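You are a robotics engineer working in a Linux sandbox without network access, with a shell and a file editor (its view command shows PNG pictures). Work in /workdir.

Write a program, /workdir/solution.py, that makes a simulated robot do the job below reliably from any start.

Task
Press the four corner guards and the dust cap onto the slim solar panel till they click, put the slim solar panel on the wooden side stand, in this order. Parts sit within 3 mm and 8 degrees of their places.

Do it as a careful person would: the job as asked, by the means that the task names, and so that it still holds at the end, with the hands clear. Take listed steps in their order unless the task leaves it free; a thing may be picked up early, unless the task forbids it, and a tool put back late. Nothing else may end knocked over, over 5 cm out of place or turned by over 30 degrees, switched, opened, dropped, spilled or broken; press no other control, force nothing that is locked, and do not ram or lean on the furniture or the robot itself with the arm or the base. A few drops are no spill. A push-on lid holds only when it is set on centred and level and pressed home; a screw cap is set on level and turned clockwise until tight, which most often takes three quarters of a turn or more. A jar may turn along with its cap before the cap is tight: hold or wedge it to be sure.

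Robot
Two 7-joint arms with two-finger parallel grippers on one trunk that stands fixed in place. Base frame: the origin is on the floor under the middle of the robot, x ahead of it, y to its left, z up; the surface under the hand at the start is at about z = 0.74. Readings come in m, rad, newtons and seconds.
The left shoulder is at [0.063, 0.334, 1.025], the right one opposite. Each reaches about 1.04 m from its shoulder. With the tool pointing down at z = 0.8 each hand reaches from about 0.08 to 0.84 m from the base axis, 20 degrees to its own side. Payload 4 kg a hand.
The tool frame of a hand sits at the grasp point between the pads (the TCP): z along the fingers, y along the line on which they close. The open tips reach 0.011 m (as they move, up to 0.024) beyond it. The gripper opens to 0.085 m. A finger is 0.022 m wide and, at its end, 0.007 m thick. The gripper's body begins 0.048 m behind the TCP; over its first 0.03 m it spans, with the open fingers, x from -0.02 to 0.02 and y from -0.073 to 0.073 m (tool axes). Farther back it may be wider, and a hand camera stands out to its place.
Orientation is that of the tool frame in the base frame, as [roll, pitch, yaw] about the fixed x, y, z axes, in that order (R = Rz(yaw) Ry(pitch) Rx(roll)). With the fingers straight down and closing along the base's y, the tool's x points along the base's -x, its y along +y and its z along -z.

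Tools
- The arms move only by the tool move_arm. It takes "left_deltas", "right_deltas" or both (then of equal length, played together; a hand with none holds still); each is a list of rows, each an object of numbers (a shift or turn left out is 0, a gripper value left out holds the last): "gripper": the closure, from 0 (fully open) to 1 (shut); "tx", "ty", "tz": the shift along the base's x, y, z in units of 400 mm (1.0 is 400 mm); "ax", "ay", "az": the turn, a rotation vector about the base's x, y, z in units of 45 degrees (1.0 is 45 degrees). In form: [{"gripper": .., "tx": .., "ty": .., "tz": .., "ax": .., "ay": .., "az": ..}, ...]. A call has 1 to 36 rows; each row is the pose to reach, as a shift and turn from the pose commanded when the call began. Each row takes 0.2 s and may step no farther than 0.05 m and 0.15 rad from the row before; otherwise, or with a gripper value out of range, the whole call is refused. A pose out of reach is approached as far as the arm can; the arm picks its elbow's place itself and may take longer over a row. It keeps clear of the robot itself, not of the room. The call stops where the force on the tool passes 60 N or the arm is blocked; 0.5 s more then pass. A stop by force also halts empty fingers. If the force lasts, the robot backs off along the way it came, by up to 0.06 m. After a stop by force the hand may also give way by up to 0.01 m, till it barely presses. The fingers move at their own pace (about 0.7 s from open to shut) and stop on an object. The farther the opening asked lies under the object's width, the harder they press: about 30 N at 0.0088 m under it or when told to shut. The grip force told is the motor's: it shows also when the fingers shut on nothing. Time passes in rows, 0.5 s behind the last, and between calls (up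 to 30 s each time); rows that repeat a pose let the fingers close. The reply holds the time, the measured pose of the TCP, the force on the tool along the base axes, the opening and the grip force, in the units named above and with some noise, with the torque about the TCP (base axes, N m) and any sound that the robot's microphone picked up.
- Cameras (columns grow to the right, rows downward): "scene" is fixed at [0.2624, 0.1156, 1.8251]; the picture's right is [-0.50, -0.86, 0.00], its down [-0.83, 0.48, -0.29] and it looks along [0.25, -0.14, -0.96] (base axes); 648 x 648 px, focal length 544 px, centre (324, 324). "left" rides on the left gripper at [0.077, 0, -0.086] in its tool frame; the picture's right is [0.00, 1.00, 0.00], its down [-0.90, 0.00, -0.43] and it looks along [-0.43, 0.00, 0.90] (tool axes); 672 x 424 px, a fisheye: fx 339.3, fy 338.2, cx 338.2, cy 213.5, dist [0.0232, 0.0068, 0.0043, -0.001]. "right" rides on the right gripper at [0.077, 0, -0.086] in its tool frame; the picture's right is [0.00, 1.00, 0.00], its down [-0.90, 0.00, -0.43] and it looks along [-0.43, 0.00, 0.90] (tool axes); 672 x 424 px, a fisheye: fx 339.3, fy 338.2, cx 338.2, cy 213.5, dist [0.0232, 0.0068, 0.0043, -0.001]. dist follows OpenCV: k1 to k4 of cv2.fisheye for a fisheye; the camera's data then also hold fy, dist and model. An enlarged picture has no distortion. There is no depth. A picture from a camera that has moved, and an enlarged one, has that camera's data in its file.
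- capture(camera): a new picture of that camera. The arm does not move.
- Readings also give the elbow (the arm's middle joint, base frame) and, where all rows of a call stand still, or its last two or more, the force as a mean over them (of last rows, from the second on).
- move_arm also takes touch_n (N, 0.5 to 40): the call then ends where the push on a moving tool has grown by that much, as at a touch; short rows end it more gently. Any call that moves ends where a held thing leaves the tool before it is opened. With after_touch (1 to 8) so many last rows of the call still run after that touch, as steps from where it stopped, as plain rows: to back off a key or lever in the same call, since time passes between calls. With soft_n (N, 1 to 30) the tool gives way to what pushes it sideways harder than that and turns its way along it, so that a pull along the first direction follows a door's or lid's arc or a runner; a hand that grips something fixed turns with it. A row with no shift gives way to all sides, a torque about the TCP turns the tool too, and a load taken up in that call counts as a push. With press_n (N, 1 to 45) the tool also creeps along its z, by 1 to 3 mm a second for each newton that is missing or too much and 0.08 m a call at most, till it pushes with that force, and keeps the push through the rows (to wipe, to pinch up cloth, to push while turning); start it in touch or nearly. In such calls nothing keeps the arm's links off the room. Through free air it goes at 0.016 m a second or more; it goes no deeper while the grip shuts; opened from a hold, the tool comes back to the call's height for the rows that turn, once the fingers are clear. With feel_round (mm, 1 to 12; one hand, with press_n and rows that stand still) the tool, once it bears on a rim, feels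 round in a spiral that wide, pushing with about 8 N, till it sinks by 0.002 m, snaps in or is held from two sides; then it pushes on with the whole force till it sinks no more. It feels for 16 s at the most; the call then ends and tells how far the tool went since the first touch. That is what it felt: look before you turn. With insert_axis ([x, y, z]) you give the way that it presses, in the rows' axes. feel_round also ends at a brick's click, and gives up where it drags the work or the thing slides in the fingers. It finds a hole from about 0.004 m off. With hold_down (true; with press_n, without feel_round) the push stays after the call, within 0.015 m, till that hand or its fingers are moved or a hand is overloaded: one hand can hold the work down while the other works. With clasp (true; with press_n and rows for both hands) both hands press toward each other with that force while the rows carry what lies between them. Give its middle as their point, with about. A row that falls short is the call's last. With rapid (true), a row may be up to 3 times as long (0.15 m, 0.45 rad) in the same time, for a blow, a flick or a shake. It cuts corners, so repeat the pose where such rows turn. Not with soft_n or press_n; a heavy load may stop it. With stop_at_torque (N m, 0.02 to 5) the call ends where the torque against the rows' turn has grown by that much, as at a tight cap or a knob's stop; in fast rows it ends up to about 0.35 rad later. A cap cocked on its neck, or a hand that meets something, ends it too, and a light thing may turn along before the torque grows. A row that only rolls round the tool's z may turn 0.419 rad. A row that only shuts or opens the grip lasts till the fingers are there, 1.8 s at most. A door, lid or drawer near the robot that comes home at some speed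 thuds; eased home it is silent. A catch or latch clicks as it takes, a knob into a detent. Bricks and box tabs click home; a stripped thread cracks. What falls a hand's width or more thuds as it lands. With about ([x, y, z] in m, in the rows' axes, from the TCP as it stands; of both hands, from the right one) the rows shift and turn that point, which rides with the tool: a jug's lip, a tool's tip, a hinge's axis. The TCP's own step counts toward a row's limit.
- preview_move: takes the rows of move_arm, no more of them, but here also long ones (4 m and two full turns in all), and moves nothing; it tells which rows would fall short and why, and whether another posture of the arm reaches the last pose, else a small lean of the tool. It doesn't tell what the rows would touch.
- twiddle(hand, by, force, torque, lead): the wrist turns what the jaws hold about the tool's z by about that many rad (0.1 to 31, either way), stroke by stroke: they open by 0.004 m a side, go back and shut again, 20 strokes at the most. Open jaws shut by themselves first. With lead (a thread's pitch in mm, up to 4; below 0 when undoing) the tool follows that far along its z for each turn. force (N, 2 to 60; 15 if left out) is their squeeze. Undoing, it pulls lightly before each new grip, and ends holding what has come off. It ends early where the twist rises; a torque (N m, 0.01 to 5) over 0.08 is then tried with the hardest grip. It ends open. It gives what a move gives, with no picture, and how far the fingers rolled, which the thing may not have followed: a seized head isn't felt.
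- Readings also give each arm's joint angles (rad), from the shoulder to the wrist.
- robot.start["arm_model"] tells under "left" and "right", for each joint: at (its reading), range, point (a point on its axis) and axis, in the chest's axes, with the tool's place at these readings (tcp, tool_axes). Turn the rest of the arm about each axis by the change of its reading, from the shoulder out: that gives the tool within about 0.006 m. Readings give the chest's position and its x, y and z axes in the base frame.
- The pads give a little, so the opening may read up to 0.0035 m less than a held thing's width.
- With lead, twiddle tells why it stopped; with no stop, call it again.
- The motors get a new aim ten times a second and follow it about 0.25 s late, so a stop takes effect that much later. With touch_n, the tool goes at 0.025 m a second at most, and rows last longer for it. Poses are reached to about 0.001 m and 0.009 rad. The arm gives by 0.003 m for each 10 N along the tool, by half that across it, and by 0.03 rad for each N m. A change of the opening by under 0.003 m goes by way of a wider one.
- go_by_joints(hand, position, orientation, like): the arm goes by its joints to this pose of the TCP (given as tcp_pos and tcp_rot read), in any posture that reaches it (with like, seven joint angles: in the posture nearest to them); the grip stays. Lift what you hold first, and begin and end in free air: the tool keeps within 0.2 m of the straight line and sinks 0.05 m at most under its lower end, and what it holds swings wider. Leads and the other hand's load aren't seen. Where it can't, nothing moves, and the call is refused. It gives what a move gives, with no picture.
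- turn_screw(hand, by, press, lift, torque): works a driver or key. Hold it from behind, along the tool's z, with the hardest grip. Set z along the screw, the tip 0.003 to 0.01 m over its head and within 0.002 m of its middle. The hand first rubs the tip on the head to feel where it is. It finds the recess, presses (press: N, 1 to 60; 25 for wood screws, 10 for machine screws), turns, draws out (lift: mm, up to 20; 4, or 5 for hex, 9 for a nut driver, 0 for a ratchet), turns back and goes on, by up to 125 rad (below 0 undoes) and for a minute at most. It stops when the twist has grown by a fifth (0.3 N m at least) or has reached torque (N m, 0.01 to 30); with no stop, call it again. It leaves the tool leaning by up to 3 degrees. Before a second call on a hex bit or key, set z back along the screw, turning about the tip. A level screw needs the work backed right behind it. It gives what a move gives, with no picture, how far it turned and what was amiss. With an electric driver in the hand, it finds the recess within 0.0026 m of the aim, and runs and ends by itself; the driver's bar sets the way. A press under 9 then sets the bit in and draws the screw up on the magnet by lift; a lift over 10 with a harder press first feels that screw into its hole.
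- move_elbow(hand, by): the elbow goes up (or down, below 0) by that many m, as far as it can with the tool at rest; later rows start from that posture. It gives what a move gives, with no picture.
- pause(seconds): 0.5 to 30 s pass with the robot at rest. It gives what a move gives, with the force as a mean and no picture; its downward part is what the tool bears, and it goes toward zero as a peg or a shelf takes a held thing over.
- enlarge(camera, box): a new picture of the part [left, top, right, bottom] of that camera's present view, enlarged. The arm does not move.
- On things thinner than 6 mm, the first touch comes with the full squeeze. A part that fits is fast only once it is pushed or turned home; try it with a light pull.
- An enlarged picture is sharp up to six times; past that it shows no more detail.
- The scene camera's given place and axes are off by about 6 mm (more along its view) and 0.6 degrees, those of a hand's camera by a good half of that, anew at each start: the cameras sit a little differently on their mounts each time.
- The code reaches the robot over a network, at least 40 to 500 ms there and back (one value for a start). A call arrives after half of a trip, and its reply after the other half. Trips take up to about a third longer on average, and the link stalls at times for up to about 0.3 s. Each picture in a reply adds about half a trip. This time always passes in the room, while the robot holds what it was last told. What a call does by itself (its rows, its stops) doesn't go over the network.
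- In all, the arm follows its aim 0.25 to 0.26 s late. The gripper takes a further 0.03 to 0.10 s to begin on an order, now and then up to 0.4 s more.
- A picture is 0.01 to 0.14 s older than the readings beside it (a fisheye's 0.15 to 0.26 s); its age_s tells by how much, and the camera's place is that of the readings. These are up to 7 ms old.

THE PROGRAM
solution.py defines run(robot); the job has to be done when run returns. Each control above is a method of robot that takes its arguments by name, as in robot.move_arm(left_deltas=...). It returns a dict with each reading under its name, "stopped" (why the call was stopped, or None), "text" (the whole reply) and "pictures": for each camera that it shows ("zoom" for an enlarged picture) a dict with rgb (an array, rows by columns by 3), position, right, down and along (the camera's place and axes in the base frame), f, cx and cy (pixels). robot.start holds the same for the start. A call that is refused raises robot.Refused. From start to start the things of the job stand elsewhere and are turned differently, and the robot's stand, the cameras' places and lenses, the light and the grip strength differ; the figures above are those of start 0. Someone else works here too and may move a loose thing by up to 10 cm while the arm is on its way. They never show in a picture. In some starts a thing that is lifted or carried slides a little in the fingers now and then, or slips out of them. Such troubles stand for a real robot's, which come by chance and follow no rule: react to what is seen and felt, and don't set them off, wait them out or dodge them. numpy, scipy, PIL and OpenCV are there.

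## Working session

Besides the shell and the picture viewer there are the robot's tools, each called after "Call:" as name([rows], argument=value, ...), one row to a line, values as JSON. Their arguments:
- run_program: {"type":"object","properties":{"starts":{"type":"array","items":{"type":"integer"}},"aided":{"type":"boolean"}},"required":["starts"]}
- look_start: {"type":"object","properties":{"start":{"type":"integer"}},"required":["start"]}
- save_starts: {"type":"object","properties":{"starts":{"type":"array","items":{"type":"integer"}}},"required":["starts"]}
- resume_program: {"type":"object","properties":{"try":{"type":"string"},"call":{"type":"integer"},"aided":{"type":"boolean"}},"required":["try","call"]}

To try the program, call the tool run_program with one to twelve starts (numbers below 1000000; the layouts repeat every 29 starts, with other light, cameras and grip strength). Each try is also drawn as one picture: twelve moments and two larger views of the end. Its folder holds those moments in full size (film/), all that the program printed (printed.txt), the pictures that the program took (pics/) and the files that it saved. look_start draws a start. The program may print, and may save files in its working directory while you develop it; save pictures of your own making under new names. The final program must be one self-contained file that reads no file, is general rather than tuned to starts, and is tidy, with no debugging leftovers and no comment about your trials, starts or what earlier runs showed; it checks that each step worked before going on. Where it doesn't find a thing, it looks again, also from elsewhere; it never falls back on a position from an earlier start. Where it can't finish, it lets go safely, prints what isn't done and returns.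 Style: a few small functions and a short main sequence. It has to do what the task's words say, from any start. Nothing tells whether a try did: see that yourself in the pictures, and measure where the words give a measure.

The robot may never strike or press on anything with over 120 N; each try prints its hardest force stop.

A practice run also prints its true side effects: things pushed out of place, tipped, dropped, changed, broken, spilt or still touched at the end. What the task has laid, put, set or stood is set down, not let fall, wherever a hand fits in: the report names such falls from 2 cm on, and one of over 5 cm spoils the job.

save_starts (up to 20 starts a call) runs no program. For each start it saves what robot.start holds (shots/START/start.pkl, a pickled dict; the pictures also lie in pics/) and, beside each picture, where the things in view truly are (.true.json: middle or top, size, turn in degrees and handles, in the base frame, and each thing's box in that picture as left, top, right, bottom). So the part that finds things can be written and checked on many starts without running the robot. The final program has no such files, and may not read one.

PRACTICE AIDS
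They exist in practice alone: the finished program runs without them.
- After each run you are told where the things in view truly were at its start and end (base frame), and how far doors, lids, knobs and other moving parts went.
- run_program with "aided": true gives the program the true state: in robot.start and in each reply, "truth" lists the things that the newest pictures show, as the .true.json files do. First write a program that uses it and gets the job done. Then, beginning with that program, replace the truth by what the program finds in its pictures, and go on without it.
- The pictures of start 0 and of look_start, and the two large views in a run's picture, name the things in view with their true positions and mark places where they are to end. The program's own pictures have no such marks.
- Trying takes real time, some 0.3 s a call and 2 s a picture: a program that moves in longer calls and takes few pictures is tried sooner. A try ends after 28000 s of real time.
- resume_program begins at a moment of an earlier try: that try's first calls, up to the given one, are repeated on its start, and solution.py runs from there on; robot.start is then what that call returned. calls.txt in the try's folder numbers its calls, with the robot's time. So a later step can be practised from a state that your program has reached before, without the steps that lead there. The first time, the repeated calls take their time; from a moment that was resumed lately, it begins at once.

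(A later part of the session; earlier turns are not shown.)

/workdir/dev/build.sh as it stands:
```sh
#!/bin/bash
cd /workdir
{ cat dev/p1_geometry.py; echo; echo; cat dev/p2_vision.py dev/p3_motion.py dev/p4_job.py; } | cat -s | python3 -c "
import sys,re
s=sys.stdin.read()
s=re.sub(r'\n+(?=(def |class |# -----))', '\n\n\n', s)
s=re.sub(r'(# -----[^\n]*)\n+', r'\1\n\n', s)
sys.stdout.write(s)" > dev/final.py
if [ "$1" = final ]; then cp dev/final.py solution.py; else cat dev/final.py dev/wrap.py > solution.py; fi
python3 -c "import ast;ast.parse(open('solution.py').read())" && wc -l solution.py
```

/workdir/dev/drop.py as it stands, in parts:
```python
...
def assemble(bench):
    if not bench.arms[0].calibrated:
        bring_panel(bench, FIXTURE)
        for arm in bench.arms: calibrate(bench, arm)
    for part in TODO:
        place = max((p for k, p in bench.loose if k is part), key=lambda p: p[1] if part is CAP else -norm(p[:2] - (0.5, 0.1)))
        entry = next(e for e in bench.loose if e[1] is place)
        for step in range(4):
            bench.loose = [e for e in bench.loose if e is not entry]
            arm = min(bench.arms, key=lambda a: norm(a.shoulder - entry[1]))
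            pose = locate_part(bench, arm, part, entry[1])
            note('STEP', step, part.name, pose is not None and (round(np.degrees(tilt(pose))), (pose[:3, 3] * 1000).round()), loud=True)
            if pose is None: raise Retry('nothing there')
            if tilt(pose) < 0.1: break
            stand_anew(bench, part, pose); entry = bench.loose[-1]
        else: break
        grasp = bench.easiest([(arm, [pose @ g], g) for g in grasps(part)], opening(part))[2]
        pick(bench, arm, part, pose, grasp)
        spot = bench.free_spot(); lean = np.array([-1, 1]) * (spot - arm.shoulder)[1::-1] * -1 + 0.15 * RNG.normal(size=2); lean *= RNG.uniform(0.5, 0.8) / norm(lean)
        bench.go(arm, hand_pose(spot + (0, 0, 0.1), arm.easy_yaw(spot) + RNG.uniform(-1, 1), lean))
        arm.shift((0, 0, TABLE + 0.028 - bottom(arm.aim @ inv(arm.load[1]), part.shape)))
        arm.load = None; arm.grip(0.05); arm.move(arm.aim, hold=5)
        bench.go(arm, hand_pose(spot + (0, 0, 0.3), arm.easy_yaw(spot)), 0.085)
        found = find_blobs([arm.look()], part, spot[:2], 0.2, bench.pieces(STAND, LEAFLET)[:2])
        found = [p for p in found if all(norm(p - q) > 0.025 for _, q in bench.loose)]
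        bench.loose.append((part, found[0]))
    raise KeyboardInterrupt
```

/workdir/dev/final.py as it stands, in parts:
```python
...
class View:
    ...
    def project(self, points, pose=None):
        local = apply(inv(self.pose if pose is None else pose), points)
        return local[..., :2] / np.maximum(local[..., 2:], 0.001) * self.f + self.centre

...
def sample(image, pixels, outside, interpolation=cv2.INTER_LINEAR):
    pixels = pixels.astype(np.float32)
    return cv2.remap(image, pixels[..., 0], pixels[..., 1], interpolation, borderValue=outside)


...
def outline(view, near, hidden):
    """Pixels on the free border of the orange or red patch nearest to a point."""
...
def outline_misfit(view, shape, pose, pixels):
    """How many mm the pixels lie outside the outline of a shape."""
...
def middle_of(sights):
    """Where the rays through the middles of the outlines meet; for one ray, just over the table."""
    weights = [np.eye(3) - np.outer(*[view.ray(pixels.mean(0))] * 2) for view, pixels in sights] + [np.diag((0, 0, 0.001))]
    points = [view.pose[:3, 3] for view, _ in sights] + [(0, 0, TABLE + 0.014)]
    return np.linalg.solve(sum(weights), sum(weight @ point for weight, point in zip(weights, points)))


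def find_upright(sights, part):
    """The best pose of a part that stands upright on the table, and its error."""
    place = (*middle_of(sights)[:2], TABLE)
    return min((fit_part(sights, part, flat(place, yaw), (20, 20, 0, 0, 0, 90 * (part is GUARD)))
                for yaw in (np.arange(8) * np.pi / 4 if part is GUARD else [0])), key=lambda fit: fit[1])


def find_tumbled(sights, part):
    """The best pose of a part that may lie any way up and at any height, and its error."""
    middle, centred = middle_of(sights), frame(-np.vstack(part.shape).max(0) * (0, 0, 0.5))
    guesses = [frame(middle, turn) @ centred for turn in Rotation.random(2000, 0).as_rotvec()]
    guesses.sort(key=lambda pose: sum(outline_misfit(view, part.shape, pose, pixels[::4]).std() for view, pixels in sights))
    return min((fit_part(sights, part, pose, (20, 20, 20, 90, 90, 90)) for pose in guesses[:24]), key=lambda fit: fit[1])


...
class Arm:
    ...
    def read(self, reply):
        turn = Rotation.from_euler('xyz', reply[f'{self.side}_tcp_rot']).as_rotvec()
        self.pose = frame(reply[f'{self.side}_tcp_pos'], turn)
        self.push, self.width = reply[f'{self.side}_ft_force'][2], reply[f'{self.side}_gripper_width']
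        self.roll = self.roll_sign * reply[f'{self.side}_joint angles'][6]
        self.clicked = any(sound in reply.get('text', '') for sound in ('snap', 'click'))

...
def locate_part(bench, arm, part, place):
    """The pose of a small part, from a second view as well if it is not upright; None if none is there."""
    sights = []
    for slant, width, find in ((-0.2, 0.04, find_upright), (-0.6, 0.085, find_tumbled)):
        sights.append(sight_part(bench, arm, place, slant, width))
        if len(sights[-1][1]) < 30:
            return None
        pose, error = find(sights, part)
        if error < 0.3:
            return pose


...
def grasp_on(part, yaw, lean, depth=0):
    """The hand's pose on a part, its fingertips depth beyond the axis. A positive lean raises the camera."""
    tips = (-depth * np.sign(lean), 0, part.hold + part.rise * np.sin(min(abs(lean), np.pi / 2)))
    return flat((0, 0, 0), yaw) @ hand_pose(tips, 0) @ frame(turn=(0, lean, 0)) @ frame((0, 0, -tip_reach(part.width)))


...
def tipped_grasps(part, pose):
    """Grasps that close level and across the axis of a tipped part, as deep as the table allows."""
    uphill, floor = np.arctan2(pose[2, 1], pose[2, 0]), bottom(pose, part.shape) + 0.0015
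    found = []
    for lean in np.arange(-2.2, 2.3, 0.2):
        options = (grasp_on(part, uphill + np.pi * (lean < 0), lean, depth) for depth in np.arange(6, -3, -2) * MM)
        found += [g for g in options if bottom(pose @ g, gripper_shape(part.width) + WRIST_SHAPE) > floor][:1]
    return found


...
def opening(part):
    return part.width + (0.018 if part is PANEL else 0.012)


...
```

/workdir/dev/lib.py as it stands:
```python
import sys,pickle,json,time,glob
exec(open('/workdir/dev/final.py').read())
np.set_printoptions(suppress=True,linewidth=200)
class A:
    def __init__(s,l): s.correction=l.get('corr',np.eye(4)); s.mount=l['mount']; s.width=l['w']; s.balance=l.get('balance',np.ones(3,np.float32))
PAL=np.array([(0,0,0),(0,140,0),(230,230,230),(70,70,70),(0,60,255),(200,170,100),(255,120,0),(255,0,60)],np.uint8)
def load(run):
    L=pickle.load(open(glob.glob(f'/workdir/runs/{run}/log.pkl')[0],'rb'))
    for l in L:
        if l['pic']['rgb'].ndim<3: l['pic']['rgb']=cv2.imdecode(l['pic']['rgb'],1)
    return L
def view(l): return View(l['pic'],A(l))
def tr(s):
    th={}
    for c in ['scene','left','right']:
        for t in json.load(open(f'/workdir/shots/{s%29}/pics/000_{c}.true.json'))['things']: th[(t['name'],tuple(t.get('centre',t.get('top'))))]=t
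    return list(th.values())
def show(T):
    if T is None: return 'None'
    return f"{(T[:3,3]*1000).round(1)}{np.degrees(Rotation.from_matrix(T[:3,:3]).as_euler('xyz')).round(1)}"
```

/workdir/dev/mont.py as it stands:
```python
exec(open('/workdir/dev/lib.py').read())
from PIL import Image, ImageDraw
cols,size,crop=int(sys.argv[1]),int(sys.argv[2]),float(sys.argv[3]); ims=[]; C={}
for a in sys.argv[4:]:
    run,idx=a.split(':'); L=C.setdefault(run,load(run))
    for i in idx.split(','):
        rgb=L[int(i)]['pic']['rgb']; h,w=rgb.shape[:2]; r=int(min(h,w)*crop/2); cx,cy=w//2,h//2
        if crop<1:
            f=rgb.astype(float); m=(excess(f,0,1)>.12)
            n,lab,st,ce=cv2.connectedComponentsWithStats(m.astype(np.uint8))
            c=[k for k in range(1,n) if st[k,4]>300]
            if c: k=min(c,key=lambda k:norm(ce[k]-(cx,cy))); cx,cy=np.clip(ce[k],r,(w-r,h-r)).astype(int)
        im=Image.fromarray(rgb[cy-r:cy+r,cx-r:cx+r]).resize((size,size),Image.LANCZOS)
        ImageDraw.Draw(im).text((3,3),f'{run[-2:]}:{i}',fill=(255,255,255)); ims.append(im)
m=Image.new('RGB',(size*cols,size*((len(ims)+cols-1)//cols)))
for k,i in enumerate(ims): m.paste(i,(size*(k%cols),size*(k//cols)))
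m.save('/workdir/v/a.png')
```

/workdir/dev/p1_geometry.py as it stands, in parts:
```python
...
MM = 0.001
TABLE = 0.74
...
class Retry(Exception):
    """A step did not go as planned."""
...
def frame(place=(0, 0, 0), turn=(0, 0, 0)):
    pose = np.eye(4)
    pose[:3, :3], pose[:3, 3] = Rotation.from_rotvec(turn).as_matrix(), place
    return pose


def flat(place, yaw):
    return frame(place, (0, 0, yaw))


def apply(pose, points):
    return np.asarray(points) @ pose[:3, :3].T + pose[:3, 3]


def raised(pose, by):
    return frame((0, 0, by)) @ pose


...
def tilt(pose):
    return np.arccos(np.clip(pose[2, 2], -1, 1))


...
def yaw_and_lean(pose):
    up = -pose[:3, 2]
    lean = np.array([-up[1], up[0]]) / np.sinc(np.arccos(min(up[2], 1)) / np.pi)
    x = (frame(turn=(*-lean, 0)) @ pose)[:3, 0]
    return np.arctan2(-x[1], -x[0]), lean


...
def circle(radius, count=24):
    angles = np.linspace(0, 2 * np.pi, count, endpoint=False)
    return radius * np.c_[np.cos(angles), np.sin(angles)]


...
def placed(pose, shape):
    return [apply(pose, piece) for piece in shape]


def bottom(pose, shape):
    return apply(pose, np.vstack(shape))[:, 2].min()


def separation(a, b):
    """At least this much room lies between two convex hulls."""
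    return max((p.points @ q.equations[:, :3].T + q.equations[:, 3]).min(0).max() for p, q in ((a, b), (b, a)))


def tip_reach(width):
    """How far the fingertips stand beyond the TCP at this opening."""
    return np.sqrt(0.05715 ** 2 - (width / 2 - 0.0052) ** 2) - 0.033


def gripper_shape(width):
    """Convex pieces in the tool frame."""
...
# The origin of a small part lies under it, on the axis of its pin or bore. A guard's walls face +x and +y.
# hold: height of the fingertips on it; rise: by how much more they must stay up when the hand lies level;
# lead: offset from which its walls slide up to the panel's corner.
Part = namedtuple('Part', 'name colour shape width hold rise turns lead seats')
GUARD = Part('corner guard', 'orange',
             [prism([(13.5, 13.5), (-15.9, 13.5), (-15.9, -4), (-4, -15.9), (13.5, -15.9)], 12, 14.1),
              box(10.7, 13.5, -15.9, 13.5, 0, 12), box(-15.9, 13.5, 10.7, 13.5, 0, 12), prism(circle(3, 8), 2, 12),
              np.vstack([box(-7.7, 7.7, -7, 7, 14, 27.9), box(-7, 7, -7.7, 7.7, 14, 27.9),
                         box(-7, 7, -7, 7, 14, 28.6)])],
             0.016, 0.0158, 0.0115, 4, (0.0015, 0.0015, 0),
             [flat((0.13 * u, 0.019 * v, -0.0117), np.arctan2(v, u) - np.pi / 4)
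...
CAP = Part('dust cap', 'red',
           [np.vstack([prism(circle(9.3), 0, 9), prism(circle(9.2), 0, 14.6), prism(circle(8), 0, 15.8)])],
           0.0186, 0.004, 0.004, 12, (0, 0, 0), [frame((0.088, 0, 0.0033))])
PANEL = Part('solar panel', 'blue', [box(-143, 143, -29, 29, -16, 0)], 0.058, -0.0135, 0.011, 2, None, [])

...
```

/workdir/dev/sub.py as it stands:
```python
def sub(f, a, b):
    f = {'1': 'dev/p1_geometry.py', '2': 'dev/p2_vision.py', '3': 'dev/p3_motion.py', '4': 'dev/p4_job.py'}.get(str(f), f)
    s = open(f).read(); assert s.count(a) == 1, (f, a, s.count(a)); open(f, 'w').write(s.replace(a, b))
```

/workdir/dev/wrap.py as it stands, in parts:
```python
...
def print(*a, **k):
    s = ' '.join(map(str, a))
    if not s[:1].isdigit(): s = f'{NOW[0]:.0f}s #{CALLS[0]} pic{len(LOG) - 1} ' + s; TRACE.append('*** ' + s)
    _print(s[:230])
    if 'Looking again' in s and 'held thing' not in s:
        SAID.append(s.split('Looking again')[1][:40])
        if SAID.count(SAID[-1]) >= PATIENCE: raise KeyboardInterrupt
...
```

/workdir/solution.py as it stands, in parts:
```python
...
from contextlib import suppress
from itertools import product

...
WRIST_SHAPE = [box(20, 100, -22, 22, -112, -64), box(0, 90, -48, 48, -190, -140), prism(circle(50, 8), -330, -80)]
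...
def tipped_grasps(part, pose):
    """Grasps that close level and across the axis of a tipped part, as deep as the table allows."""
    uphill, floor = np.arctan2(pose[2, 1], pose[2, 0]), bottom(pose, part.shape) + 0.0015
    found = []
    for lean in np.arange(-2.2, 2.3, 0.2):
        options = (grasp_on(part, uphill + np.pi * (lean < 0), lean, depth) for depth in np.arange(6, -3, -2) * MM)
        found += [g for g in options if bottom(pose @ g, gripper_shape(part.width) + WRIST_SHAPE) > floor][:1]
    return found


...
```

```bash
cd /workdir && python - <<'EOF'
exec(open('dev/sub.py').read())
sub(2, '''    """The best pose of a part that may lie any way up and at any height, and its error."""
    middle, centred = middle_of(sights), frame(-np.vstack(part.shape).max(0) * (0, 0, 0.5))
    guesses = [frame(middle, turn) @ centred for turn in Rotation.random(2000, 0).as_rotvec()]
''', '''    """The best pose of a part that may lie on any of its sides and at any height, and its error."""
    hull, middle = ConvexHull(np.vstack(part.shape)), middle_of(sights)
    sides = [frame(turn=Rotation.align_vectors([(0, 0, -1)], [normal])[0].as_rotvec())
             for normal in np.unique(hull.equations[:, :3].round(1), axis=0)]
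    guesses = [flat(middle, yaw) @ side @ frame(-hull.max_bound * (0, 0, 0.5))
               for side, yaw in product(sides, np.arange(24) * np.pi / 12)]
''')
EOF
dev/build.sh; cat > dev/t21.py <<'EOF'
exec(open('/workdir/dev/lib.py').read())
D=pickle.load(open('/tmp/parts.pkl','rb'))
for d in D:
    if len(d['idx'])<2: continue
    part=GUARD if d['part']=='corner guard' else CAP
    place=d['place'].copy(); place[2]=TABLE+0.014
    S=[(view(l),outline(view(l),place,l['parts'])) for l in d['L']]
    res=[]; f0=fit_part
    def fit_part(*a):
        r=f0(*a); res.append(r[1]); return r
    t=time.process_time(); pose,e=find_tumbled(S,part); fit_part=f0
    good=[i for i,r in enumerate(res) if r<e+0.02]
    print(d['run'],d['idx'],part.name[:3],'tilt',round(np.degrees(tilt(pose))),'err %.3f was %.3f'%(e,d['err']),'low %.1f'%(1000*bottom(pose,part.shape)),'hits',good[:4],len(good),'t %.1f'%(time.process_time()-t), 'upright err %.2f'%find_upright(S[:1],part)[1])
EOF
OMP_NUM_THREADS=1 python dev/t21.py
```

```text
1069 solution.py
017_start39 [14, 15] cor tilt 113 err 0.125 was 0.125 low 739.9 hits [2, 3, 6] 3 t 2.5 upright err 1.52
018_start39 [14, 15] cor tilt 127 err 0.926 was 0.109 low 738.8 hits [12, 20] 2 t 2.9 upright err 1.79
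019_start35 [18, 19] dus tilt 97 err 0.126 was 0.128 low 739.1 hits [0, 1, 2, 3] 24 t 0.5 upright err 0.76
019_start35 [24, 25] cor tilt 113 err 0.170 was 0.170 low 739.3 hits [0, 1, 2, 6] 5 t 2.4 upright err 1.42
019_start35 [32, 33] dus tilt 86 err 0.185 was 0.145 low 739.4 hits [0, 1, 2, 3] 24 t 0.7 upright err 0.94
019_start35 [36, 37] dus tilt 86 err 0.228 was 0.169 low 739.7 hits [0, 1, 2, 3] 24 t 0.6 upright err 0.95
019_start35 [40, 41] dus tilt 96 err 0.121 was 0.124 low 739.5 hits [0, 1, 2, 3] 24 t 0.5 upright err 0.90
019_start35 [44, 45] cor tilt 113 err 0.136 was 0.136 low 740.2 hits [0, 1, 2, 11] 5 t 2.4 upright err 1.44
019_start35 [56, 57] dus tilt 97 err 0.154 was 0.153 low 739.3 hits [0, 1, 2, 3] 12 t 0.6 upright err 0.89
019_start35 [60, 61] cor tilt 113 err 0.150 was 0.150 low 740.0 hits [0, 1, 2, 4] 5 t 2.6 upright err 1.45
019_start38 [14, 15] dus tilt 94 err 0.247 was 0.197 low 738.8 hits [8, 9, 10, 11] 4 t 0.6 upright err 0.85
019_start38 [18, 19] dus tilt 94 err 0.230 was 0.232 low 737.7 hits [20, 21, 22, 23] 4 t 0.6 upright err 0.99
019_start38 [26, 27] cor tilt 120 err 0.103 was 0.103 low 739.9 hits [0, 1, 2, 4] 10 t 2.2 upright err 2.16
019_start38 [30, 31] cor tilt 113 err 0.157 was 0.157 low 739.6 hits [1, 2, 4, 7] 5 t 2.7 upright err 1.88
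019_start47 [18, 19] dus tilt 84 err 0.188 was 0.145 low 737.9 hits [0, 1, 2, 3] 24 t 0.7 upright err 0.91
019_start47 [24, 25] dus tilt 86 err 0.199 was 0.140 low 738.3 hits [0, 1, 2, 3] 24 t 0.7 upright err 0.87
019_start47 [28, 29] dus tilt 96 err 0.116 was 0.114 low 739.6 hits [20, 21, 22, 23] 4 t 0.7 upright err 0.75
019_start47 [38, 39] cor tilt 123 err 0.948 was 0.948 low 739.8 hits [14] 1 t 3.4 upright err 1.90
019_start47 [46, 47] dus tilt 97 err 0.116 was 0.118 low 739.1 hits [0, 1, 2, 3] 20 t 0.7 upright err 0.77
```

```bash
cd /workdir && python - <<'EOF'
exec(open('dev/sub.py').read())
sub(2, '''    guesses.sort(key=lambda pose: sum(outline_misfit(view, part.shape, pose, pixels[::4]).std() for view, pixels in sights))
''', '''    guesses.sort(key=lambda pose: sum(unlikeness(view.project(apply(pose, hull.points)), pixels) for view, pixels in sights))
''')
sub(2, '''def find_upright(sights, part):''', '''def unlikeness(a, b):
    """How much two sets of pixels differ in their convex form, wherever they lie."""
    ways = circle(1)
    spans = (a @ ways.T).max(0) - (b @ ways.T).max(0)
    return norm(spans - ways @ (2 * ways.T @ spans / len(ways)))


def find_upright(sights, part):''')
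EOF
dev/build.sh; OMP_NUM_THREADS=1 python dev/t21.py
```

```text
1076 solution.py
017_start39 [14, 15] cor tilt 113 err 0.125 was 0.125 low 739.9 hits [0, 1, 2, 3] 10 t 2.1 upright err 1.52
018_start39 [14, 15] cor tilt 47 err 0.109 was 0.109 low 739.3 hits [0, 1, 9] 3 t 2.2 upright err 1.79
019_start35 [18, 19] dus tilt 97 err 0.126 was 0.128 low 739.1 hits [0, 1, 2, 3] 24 t 0.5 upright err 0.76
019_start35 [24, 25] cor tilt 113 err 0.170 was 0.170 low 739.3 hits [0, 4, 6, 8] 9 t 2.1 upright err 1.42
019_start35 [32, 33] dus tilt 94 err 0.140 was 0.145 low 739.4 hits [0, 1, 2, 3] 12 t 0.6 upright err 0.94
019_start35 [36, 37] dus tilt 95 err 0.165 was 0.169 low 739.6 hits [0, 1, 2, 3] 24 t 0.5 upright err 0.95
019_start35 [40, 41] dus tilt 96 err 0.121 was 0.124 low 739.5 hits [0, 1, 2, 3] 24 t 0.5 upright err 0.90
019_start35 [44, 45] cor tilt 113 err 0.136 was 0.136 low 740.2 hits [0, 4, 5, 7] 10 t 1.9 upright err 1.44
019_start35 [56, 57] dus tilt 97 err 0.154 was 0.153 low 739.3 hits [0, 1, 2, 3] 16 t 0.5 upright err 0.89
019_start35 [60, 61] cor tilt 113 err 0.150 was 0.150 low 740.0 hits [0, 2, 4, 5] 10 t 1.9 upright err 1.45
019_start38 [14, 15] dus tilt 94 err 0.247 was 0.197 low 738.8 hits [0, 1, 2, 3] 4 t 0.5 upright err 0.85
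019_start38 [18, 19] dus tilt 94 err 0.229 was 0.232 low 737.6 hits [0, 1, 2, 3] 24 t 0.5 upright err 0.99
019_start38 [26, 27] cor tilt 120 err 0.103 was 0.103 low 739.9 hits [0, 1, 2, 4] 12 t 2.0 upright err 2.16
019_start38 [30, 31] cor tilt 113 err 0.157 was 0.157 low 739.6 hits [0, 1, 3, 4] 8 t 2.0 upright err 1.88
019_start47 [18, 19] dus tilt 95 err 0.189 was 0.145 low 738.7 hits [0, 1, 2, 3] 24 t 0.6 upright err 0.91
019_start47 [24, 25] dus tilt 95 err 0.136 was 0.140 low 738.7 hits [0, 1, 2, 3] 24 t 0.6 upright err 0.87
019_start47 [28, 29] dus tilt 96 err 0.113 was 0.114 low 739.6 hits [0, 1, 2, 3] 20 t 0.5 upright err 0.75
019_start47 [38, 39] cor tilt 46 err 0.108 was 0.948 low 739.0 hits [0, 1, 16, 20] 4 t 2.1 upright err 1.90
019_start47 [46, 47] dus tilt 97 err 0.116 was 0.118 low 739.1 hits [0, 1, 2, 3] 20 t 0.5 upright err 0.77
```

```bash
cd /workdir && python - <<'EOF'
exec(open('dev/sub.py').read())
sub(2, "for pose in guesses[:24]), key=lambda fit: fit[1])\n", '''for pose in guesses[:12]), key=lambda fit: fit[1])


def right_way_round(view, pose):
    """The cap's pose, reversed if its dark bore or its ribs show at the end that should be closed and smooth."""
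    def roughness(cap):
        point = np.r_[apply(cap, (0, 0, 0.0125))[:2], apply(cap, CAP.shape[0])[:, 2].max() - 0.001]
        across = np.cross(cap[:3, 2], point - view.pose[:3, 3])
        line = view.project(point + np.outer(np.linspace(-0.007, 0.007, 40), across / norm(across)))
        red = sample(cv2.GaussianBlur(view.rgb[..., 0], (0, 0), 1), line[None], 0) + 1
        return np.abs(np.diff(red)).sum() / red.mean()

    reverse = pose @ frame((0, 0, 0.0158), (np.pi, 0, 0))
    return reverse if roughness(pose) > min(1.8, roughness(reverse) + 0.2) else pose
''')
sub(4, '''        if error < 0.3:
            return pose
''', '''        if error < 0.45:
            return right_way_round(sights[0][0], pose) if part is CAP else pose
''')
sub(1, '''# hold: height of the fingertips on it; rise: by how much more they must stay up when the hand lies level;
# lead: offset from which its walls slide up to the panel's corner.
Part = namedtuple('Part', 'name colour shape width hold rise turns lead seats')''', '''# hold: height of the fingertips on it, and by how much it grows as the hand leans to the level and beyond;
# lead: offset from which its walls slide up to the panel's corner.
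Part = namedtuple('Part', 'name colour shape width hold turns lead seats')''')
sub(1, "0.016, 0.0158, 0.0115, 4,", "0.016, (0.0158, 0.0115, 0.021), 4,")
sub(1, "0.0186, 0.004, 0.004, 12,", "0.0186, (0.004, 0.004, 0), 12,")
sub(1, "0.058, -0.0135, 0.011, 2,", "0.058, (-0.0135, 0.011, 0), 2,")
sub(4, "    tips = (-depth * np.sign(lean), 0, part.hold + part.rise * np.sin(min(abs(lean), np.pi / 2)))\n",
       "    tips = (-depth * np.sign(lean), 0, np.dot(part.hold, (1, np.sin(abs(lean)), max(0, -np.cos(lean)))))\n")
sub(4, '''    uphill, floor = np.arctan2(pose[2, 1], pose[2, 0]), bottom(pose, part.shape) + 0.0015
    found = []
    for lean in np.arange(-2.2, 2.3, 0.2):
        options = (grasp_on(part, uphill + np.pi * (lean < 0), lean, depth) for depth in np.arange(6, -3, -2) * MM)
''', '''    sides = [np.arctan2(pose[2, 1], pose[2, 0])] if tilt(pose) < 3 else np.arange(8) * np.pi / 4
    floor, found = bottom(pose, part.shape) + 0.0015, []
    for side, lean in product(sides, np.arange(-2.6, 2.7, 0.2)):
        options = (grasp_on(part, side + np.pi * (lean < 0), lean, depth) for depth in np.arange(6, -3, -2) * MM)
''')
sub('dev/drop.py', "        bench.loose.append((part, found[0]))", "        if not found: raise Retry('harness lost it')\n        bench.loose.append((part, found[0]))")
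sub('dev/drop.py', "    for part in TODO:\n", "    while TODO:\n        part = TODO.pop(0)\n")
EOF
dev/build.sh; cat > dev/t22.py <<'EOF'
exec(open('/workdir/dev/lib.py').read())
def stable(part,n):
    T=frame(turn=Rotation.align_vectors([(0,0,-1)],[n])[0].as_rotvec()); return raised(T,TABLE-bottom(T,part.shape))
for part,n in [(GUARD,(-.53,-.53,-.65)),(GUARD,(1,0,0)),(GUARD,(.92,0,.39)),(GUARD,(-.86,0,.51)),(GUARD,(0,0.001,1)),(GUARD,(-1,0,0)),(GUARD,(-.68,-.68,.26)),(CAP,(1,0,.1)),(CAP,(0,0.001,1))]:
    pose=stable(part,n); print(part.name,round(np.degrees(tilt(pose))))
    G=tipped_grasps(part,pose); seen=set()
    for g in G:
        lean=np.arctan2(g[2,0],-g[2,2])
        if lean<-1e-6 or round(lean,1) in seen: continue
        seen.add(round(lean,1))
        fingers=[ConvexHull(p) for w in (part.width,opening(part)) for p in placed(g,gripper_shape(w))]
        sep=min([separation(f,ConvexHull(p)) for f in fingers for p in part.shape[:-1]],default=0)
        pts=np.array([(x,0,z) for x in np.arange(-9,9.1,.5) for z in np.arange(0,29,.5)])*MM
        pts=pts[(abs(pts[:,0])<.0077)&(pts[:,2]>.014)&(pts[:,2]<.028)] if part is GUARD else pts[(abs(pts[:,0])<.0003)&(pts[:,2]<.015)]
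        # plane of the grasp
        yaw=np.arctan2(g[1,1],g[0,1])-np.pi/2; loc=apply(inv(g)@flat((0,0,0),yaw),pts)
        cover=((abs(loc[:,0])<.011)&(loc[:,2]<tip_reach(part.width))).mean()
        print('   lean %.1f world %.2f sep %.1f cover %.2f'%(lean,norm(yaw_and_lean(pose@g)[1]),sep*1000,cover),end=';')
    print()
EOF
python dev/t22.py
```

```text
1089 solution.py
corner guard 49
   lean 0.2 world 0.66 sep 1.8 cover 0.70;   lean 0.4 world 0.46 sep 1.9 cover 0.65;   lean 0.6 world 0.26 sep 2.0 cover 0.60;   lean 0.8 world 0.06 sep 2.1 cover 0.56;   lean 1.0 world 0.14 sep 2.1 cover 0.54;   lean 1.2 world 0.34 sep 2.2 cover 0.57;   lean 1.4 world 0.54 sep 2.2 cover 0.65;   lean 1.6 world 0.74 sep 2.1 cover 0.74;   lean 1.8 world 0.94 sep 0.5 cover 0.64;   lean 2.0 world 1.14 sep -2.4 cover 0.56;   lean 2.2 world 1.34 sep -3.4 cover 0.30;
corner guard 90
   lean 0.8 world 0.77 sep 2.1 cover 0.50;   lean 1.0 world 0.57 sep 2.1 cover 0.54;   lean 1.2 world 0.37 sep 2.2 cover 0.57;   lean 1.4 world 0.17 sep 2.2 cover 0.65;   lean 1.6 world 0.03 sep 2.2 cover 0.74;   lean 1.8 world 0.23 sep 1.2 cover 0.64;   lean 2.0 world 0.43 sep -1.1 cover 0.56;   lean 2.2 world 0.63 sep -3.8 cover 0.51;   lean 2.4 world 0.83 sep -7.3 cover 0.52;   lean 2.6 world 1.03 sep -7.9 cover 0.73;
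corner guard 113
   lean 1.2 world 0.77 sep 2.2 cover 0.22;   lean 1.4 world 0.57 sep 2.2 cover 0.26;   lean 1.6 world 0.37 sep 2.3 cover 0.42;   lean 1.8 world 0.17 sep 2.1 cover 0.45;   lean 2.0 world 0.03 sep 0.6 cover 0.40;   lean 2.2 world 0.23 sep -0.3 cover 0.22;
corner guard 121
   lean 1.4 world 0.71 sep 2.2 cover 0.26;   lean 1.6 world 0.51 sep 2.5 cover 0.32;   lean 1.8 world 0.31 sep 3.6 cover 0.28;   lean 2.0 world 0.11 sep 2.4 cover 0.32;   lean 2.2 world 0.09 sep 1.1 cover 0.22;
corner guard 180

corner guard 90
   lean 0.8 world 0.77 sep 2.1 cover 0.56;   lean 1.0 world 0.57 sep 2.1 cover 0.54;   lean 1.2 world 0.37 sep 2.2 cover 0.57;   lean 1.4 world 0.17 sep 2.2 cover 0.65;   lean 1.6 world 0.03 sep 2.2 cover 0.74;   lean 1.8 world 0.23 sep 1.8 cover 0.64;   lean 2.0 world 0.43 sep -0.1 cover 0.56;   lean 2.2 world 0.63 sep -3.6 cover 0.61;   lean 2.4 world 0.83 sep -7.9 cover 0.76;   lean 2.6 world 1.03 sep -7.9 cover 0.84;
corner guard 105
   lean 1.2 world 0.63 sep 2.2 cover 0.41;   lean 1.4 world 0.43 sep 2.2 cover 0.56;   lean 1.6 world 0.23 sep 2.1 cover 0.74;   lean 1.8 world 0.03 sep 0.5 cover 0.64;   lean 2.0 world 0.17 sep -1.6 cover 0.49;   lean 2.2 world 0.37 sep -4.5 cover 0.40;   lean 2.4 world 0.57 sep -6.7 cover 0.28;
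dust cap 96
   lean 1.0 world 0.67 sep 0.0 cover 0.50;   lean 1.2 world 0.47 sep 0.0 cover 0.80;   lean 1.4 world 0.27 sep 0.0 cover 1.00;   lean 1.6 world 0.07 sep 0.0 cover 1.00;   lean 1.8 world 0.13 sep 0.0 cover 1.00;   lean 2.0 world 0.33 sep 0.0 cover 1.00;   lean 2.2 world 0.53 sep 0.0 cover 0.67;   lean 2.4 world 0.73 sep 0.0 cover 0.47;   lean 2.6 world 0.93 sep 0.0 cover 0.33;
dust cap 180
   lean 2.4 world 0.74 sep 0.0 cover 0.83;   lean 2.6 world 0.54 sep 0.0 cover 0.67;
```

```bash
cd /workdir && python - <<'EOF'
exec(open('dev/sub.py').read())
sub(4, '''    """Grasps that close level and across the axis of a tipped part, as deep as the table allows."""
    sides = [np.arctan2(pose[2, 1], pose[2, 0])] if tilt(pose) < 3 else np.arange(8) * np.pi / 4
    floor, found = bottom(pose, part.shape) + 0.0015, []
    for side, lean in product(sides, np.arange(-2.6, 2.7, 0.2)):
        options = (grasp_on(part, side + np.pi * (lean < 0), lean, depth) for depth in np.arange(6, -3, -2) * MM)
        found += [g for g in options if bottom(pose @ g, gripper_shape(part.width) + WRIST_SHAPE) > floor][:1]
    return found
''', '''    """Grasps that close level and across the axis of a tipped part, as deep as the table and its own body allow."""
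    def clear(grasp):
        hand = placed(grasp, gripper_shape(part.width) + WRIST_SHAPE)
        return bottom(pose, hand) > bottom(pose, part.shape) + 0.0015 and all(
            separation(ConvexHull(a), ConvexHull(b)) > 0.001 for a, b in product(hand, part.shape[:-1]))

    sides = [np.arctan2(pose[2, 1], pose[2, 0])] if tilt(pose) < 3 else np.arange(8) * np.pi / 4
    rows = ((grasp_on(part, side + np.pi * (lean < 0), lean, depth * MM) for depth in (6, 4, 2, 0, -2))
            for side, lean in product(sides, np.arange(-2.6, 2.7, 0.2)))
    return [grasp for row in rows for grasp in islice(filter(clear, row), 1)]
''')
sub(1, "from itertools import product", "from itertools import islice, product")
sub(1, "# hold: height", "# shape: convex pieces, of which the fingers hold the last;\n# hold: height")
EOF
dev/build.sh; time python dev/t22.py | cut -c1-400;  cat dev/drop.py >> solution.py && echo "TODO = [CAP]*4 + [GUARD]*5" >> solution.py
```

```text
1093 solution.py
corner guard 49
   lean 0.2 world 0.66 sep 1.8 cover 0.70;   lean 0.4 world 0.46 sep 1.9 cover 0.65;   lean 0.6 world 0.26 sep 2.0 cover 0.60;   lean 0.8 world 0.06 sep 2.1 cover 0.56;   lean 1.0 world 0.14 sep 2.1 cover 0.54;   lean 1.2 world 0.34 sep 2.2 cover 0.57;   lean 1.4 world 0.54 sep 2.2 cover 0.65;   lean 1.6 world 0.74 sep 2.1 cover 0.74;   lean 1.8 world 0.94 sep 1.4 cover 0.45;
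corner guard 90
   lean 0.8 world 0.77 sep 2.1 cover 0.50;   lean 1.0 world 0.57 sep 2.1 cover 0.54;   lean 1.2 world 0.37 sep 2.2 cover 0.57;   lean 1.4 world 0.17 sep 2.2 cover 0.65;   lean 1.6 world 0.03 sep 2.2 cover 0.74;   lean 1.8 world 0.23 sep 1.2 cover 0.64;   lean 2.0 world 0.43 sep 1.4 cover 0.32;
corner guard 113
   lean 1.2 world 0.77 sep 2.2 cover 0.22;   lean 1.4 world 0.57 sep 2.2 cover 0.26;   lean 1.6 world 0.37 sep 2.3 cover 0.42;   lean 1.8 world 0.17 sep 2.1 cover 0.45;   lean 2.0 world 0.03 sep 1.4 cover 0.32;
corner guard 121
   lean 1.4 world 0.71 sep 2.2 cover 0.26;   lean 1.6 world 0.51 sep 2.5 cover 0.32;   lean 1.8 world 0.31 sep 3.6 cover 0.28;   lean 2.0 world 0.11 sep 2.4 cover 0.32;   lean 2.2 world 0.09 sep 1.1 cover 0.22;
corner guard 180

corner guard 90
   lean 0.8 world 0.77 sep 2.1 cover 0.56;   lean 1.0 world 0.57 sep 2.1 cover 0.54;   lean 1.2 world 0.37 sep 2.2 cover 0.57;   lean 1.4 world 0.17 sep 2.2 cover 0.65;   lean 1.6 world 0.03 sep 2.2 cover 0.74;   lean 1.8 world 0.23 sep 1.8 cover 0.64;   lean 2.0 world 0.43 sep 1.6 cover 0.40;   lean 2.2 world 0.63 sep 1.1 cover 0.22;
corner guard 105
   lean 1.2 world 0.63 sep 2.2 cover 0.41;   lean 1.4 world 0.43 sep 2.2 cover 0.56;   lean 1.6 world 0.23 sep 2.1 cover 0.74;   lean 1.8 world 0.03 sep 1.4 cover 0.45;
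dust cap 96
   lean 1.0 world 0.67 sep 0.0 cover 0.50;   lean 1.2 world 0.47 sep 0.0 cover 0.80;   lean 1.4 world 0.27 sep 0.0 cover 1.00;   lean 1.6 world 0.07 sep 0.0 cover 1.00;   lean 1.8 world 0.13 sep 0.0 cover 1.00;   lean 2.0 world 0.33 sep 0.0 cover 1.00;   lean 2.2 world 0.53 sep 0.0 cover 0.67;   lean 2.4 world 0.73 sep 0.0 cover 0.47;   lean 2.6 world 0.93 sep 0.0 cover 0.33;
dust cap 180
   lean 2.4 world 0.74 sep 0.0 cover 0.83;   lean 2.6 world 0.54 sep 0.0 cover 0.67;
real	0m1.078s
user	0m1.206s
sys	0m0.035s
```

Call:
run_program(starts=[35,36])

```text
start 35: the program ran to its end; ended at 643 s after 325 calls; force stops 0; side effects: none; picture: runs/020_start35/film.png
truly, at the start (base frame, m): corner guard middle [0.458, 0.329, 0.754], turned 10.0 degrees; corner guard middle [0.52, 0.153, 0.754], turned -20.0 degrees; corner guard middle [0.646, 0.365, 0.754], turned 147.0 degrees; corner guard middle [0.515, 0.376, 0.754], turned -90.0 degrees; dust cap middle [0.434, 0.014, 0.748], turned 15.0 degrees; slim solar panel middle [0.658, 0.148, 0.777], turned -90.0 degrees; wooden side stand top [0.618, -0.197, 0.764], turned -90.0 degrees
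truly, at the end (base frame, m): corner guard middle [0.458, 0.329, 0.754], turned 10.0 degrees; corner guard middle [0.5, 0.02, 0.754], turned -12.0 degrees; corner guard middle [0.646, 0.365, 0.754], turned 147.0 degrees; corner guard middle [0.515, 0.376, 0.754], turned -90.0 degrees; dust cap middle [0.494, -0.075, 0.749], turned -173.0 degrees; slim solar panel middle [0.658, 0.148, 0.777], turned -90.0 degrees; wooden side stand top [0.618, -0.197, 0.764], turned -90.0 degrees; spring plunger middle [0.518, -0.447, 0.773], turned -90.0 degrees; spring plunger middle [0.568, -0.447, 0.773], turned -90.0 degrees; spring plunger middle [0.618, -0.447, 0.773], turned -90.0 degrees; union nut middle [0.503, -0.596, 0.747], turned 90.0 degrees; plunger holder middle [0.618, -0.447, 0.748], turned -90.0 degrees; spring plunger middle [0.668, -0.447, 0.773], turned -90.0 degrees; union nut middle [0.511, -0.663, 0.747], turned 90.0 degrees; leaflet middle [0.869, 0.097, 0.873], turned -83.0 degrees; spring plunger middle [0.718, -0.447, 0.773], turned -90.0 degrees
76s #31 STEP 0 dust cap (0, array([433.,  14., 740.]))
107s #49 STEP 0 dust cap (96, array([547.,  50., 751.]))
143s #65 STEP 1 dust cap (0, array([496., -18., 740.]))
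172s #82 STEP 0 dust cap (98, array([527., -16., 750.]))
214s #98 STEP 1 dust cap (0, array([493., -19., 740.]))
243s #116 STEP 0 dust cap (0, array([485.,   0., 740.]))
275s #133 STEP 0 corner guard (0, array([521., 154., 740.]))
311s #154 STEP 0 corner guard (113, array([527., -33., 757.]))
351s #172 STEP 1 corner guard (0, array([498.,  29., 740.]))
383s #192 STEP 0 corner guard (113, array([575.,  65., 758.]))
430s #213 STEP 1 corner guard (113, array([507.,  18., 758.]))
461s #229 STEP 2 corner guard (0, array([503.,  33., 740.]))
491s #247 STEP 0 corner guard (48, array([520.,   7., 742.]))
534s #267 STEP 1 corner guard (0, array([500.,  25., 740.]))
572s #288 STEP 0 corner guard (101, array([601.,  -5., 756.]))
616s #309 STEP 1 corner guard (0, array([499.,  26., 740.]))
aborted

start 36: the program ran to its end; ended at 490 s after 254 calls; force stops 0; side effects: none; picture: runs/020_start36/film.png
truly, at the start (base frame, m): corner guard middle [0.533, 0.082, 0.754], turned 167.0 degrees; corner guard middle [0.624, 0.327, 0.754], turned -67.0 degrees; corner guard middle [0.504, -0.161, 0.754], turned 82.0 degrees; corner guard middle [0.451, 0.146, 0.754], turned 9.0 degrees; dust cap middle [0.503, 0.213, 0.748], turned -144.0 degrees; slim solar panel middle [0.658, 0.098, 0.777], turned -90.0 degrees; wooden side stand top [0.618, -0.247, 0.764], turned -90.0 degrees; spring plunger middle [0.518, -0.497, 0.773], turned -90.0 degrees; spring plunger middle [0.568, -0.497, 0.773], turned -90.0 degrees; spring plunger middle [0.618, -0.497, 0.773], turned -90.0 degrees; plunger holder middle [0.618, -0.497, 0.748], turned -90.0 degrees; spring plunger middle [0.668, -0.497, 0.773], turned -90.0 degrees
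truly, at the end (base frame, m): corner guard middle [0.488, 0.063, 0.754], turned 89.0 degrees; corner guard middle [0.624, 0.327, 0.754], turned -67.0 degrees; corner guard middle [0.504, -0.161, 0.754], turned 82.0 degrees; corner guard middle [0.475, -0.056, 0.751], turned -94.0 degrees; dust cap middle [0.521, 0.042, 0.748], turned 28.0 degrees; slim solar panel middle [0.658, 0.098, 0.777], turned -90.0 degrees; wooden side stand top [0.618, -0.247, 0.764], turned -90.0 degrees; spring plunger middle [0.568, -0.497, 0.773], turned -90.0 degrees; spring plunger middle [0.518, -0.497, 0.773], turned -90.0 degrees; spring plunger middle [0.618, -0.497, 0.773], turned -90.0 degrees; spring plunger middle [0.668, -0.497, 0.773], turned -90.0 degrees; plunger holder middle [0.618, -0.497, 0.748], turned -90.0 degrees; spring plunger middle [0.718, -0.497, 0.773], turned -90.0 degrees
72s #31 STEP 0 dust cap (0, array([502., 213., 740.]))
98s #48 STEP 0 dust cap (96, array([453.,  35., 750.]))
133s #66 STEP 1 dust cap (0, array([454.,  -5., 740.]))
161s #86 STEP 0 dust cap (96, array([470., -71., 751.]))
205s #104 STEP 1 dust cap (0, array([456.,  -5., 740.]))
235s #123 STEP 0 dust cap (97, array([461.,   7., 749.]))
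269s #139 STEP 1 dust cap (0, array([453.,  -6., 740.]))
299s #157 STEP 0 corner guard (0, array([531.,  81., 740.]))
325s #172 STEP 0 corner guard (0, array([451., 147., 740.]))
355s #190 STEP 0 corner guard (47, array([520., -33., 743.]))
385s #209 STEP 1 corner guard (0, array([450.,  11., 740.]))
411s #228 STEP 0 corner guard False
411s #228 pic35 Looking again: nothing there.
456s #243 STEP 0 corner guard False
456s #243 pic41 Looking again: nothing there.
aborted
```

```bash
cd /workdir && grep -E 'find_upright|find_tumbled|survey|\*\*\*' runs/020_start36/trace.txt | cut -c1-200 | tail -9; python dev/mont.py 4 420 1 020_start36:34,35,40,41
```

```text
385s #209 find_upright corner guard [449.6  10.5 740. ][   0.     0.  -119.4] 0.098 tilt 0 low 740.0
409s #226 find_upright corner guard [489.3  64.4 740. ][   0.     0.  -114.3] 1.261 tilt 0 low 740.0
411s #228 find_tumbled corner guard [499.8  63.8 760.1][-176.2  -62.1  175.7] 0.965 tilt 118 low 739.0
*** 411s #228 pic35 Looking again: nothing there.
441s #238 survey [('cor', [476.0, -60.0]), ('cor', [488.0, 65.0]), ('cor', [503.0, -160.0]), ('cor', [624.0, 327.0]), ('dus', [520.0, 43.0])]
453s #241 find_upright corner guard [489.3  64.8 740. ][   0.     0.  -113.2] 1.3 tilt 0 low 740.0
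456s #243 find_tumbled corner guard [499.8  64.2 759.1][-176.1  -63.4  176.3] 0.991 tilt 116 low 738.2
*** 456s #243 pic41 Looking again: nothing there.
490s #254 survey [('cor', [476.0, -61.0]), ('cor', [490.0, 65.0]), ('cor', [502.0, -160.0]), ('cor', [624.0, 328.0]), ('dus', [521.0, 43.0])]
```

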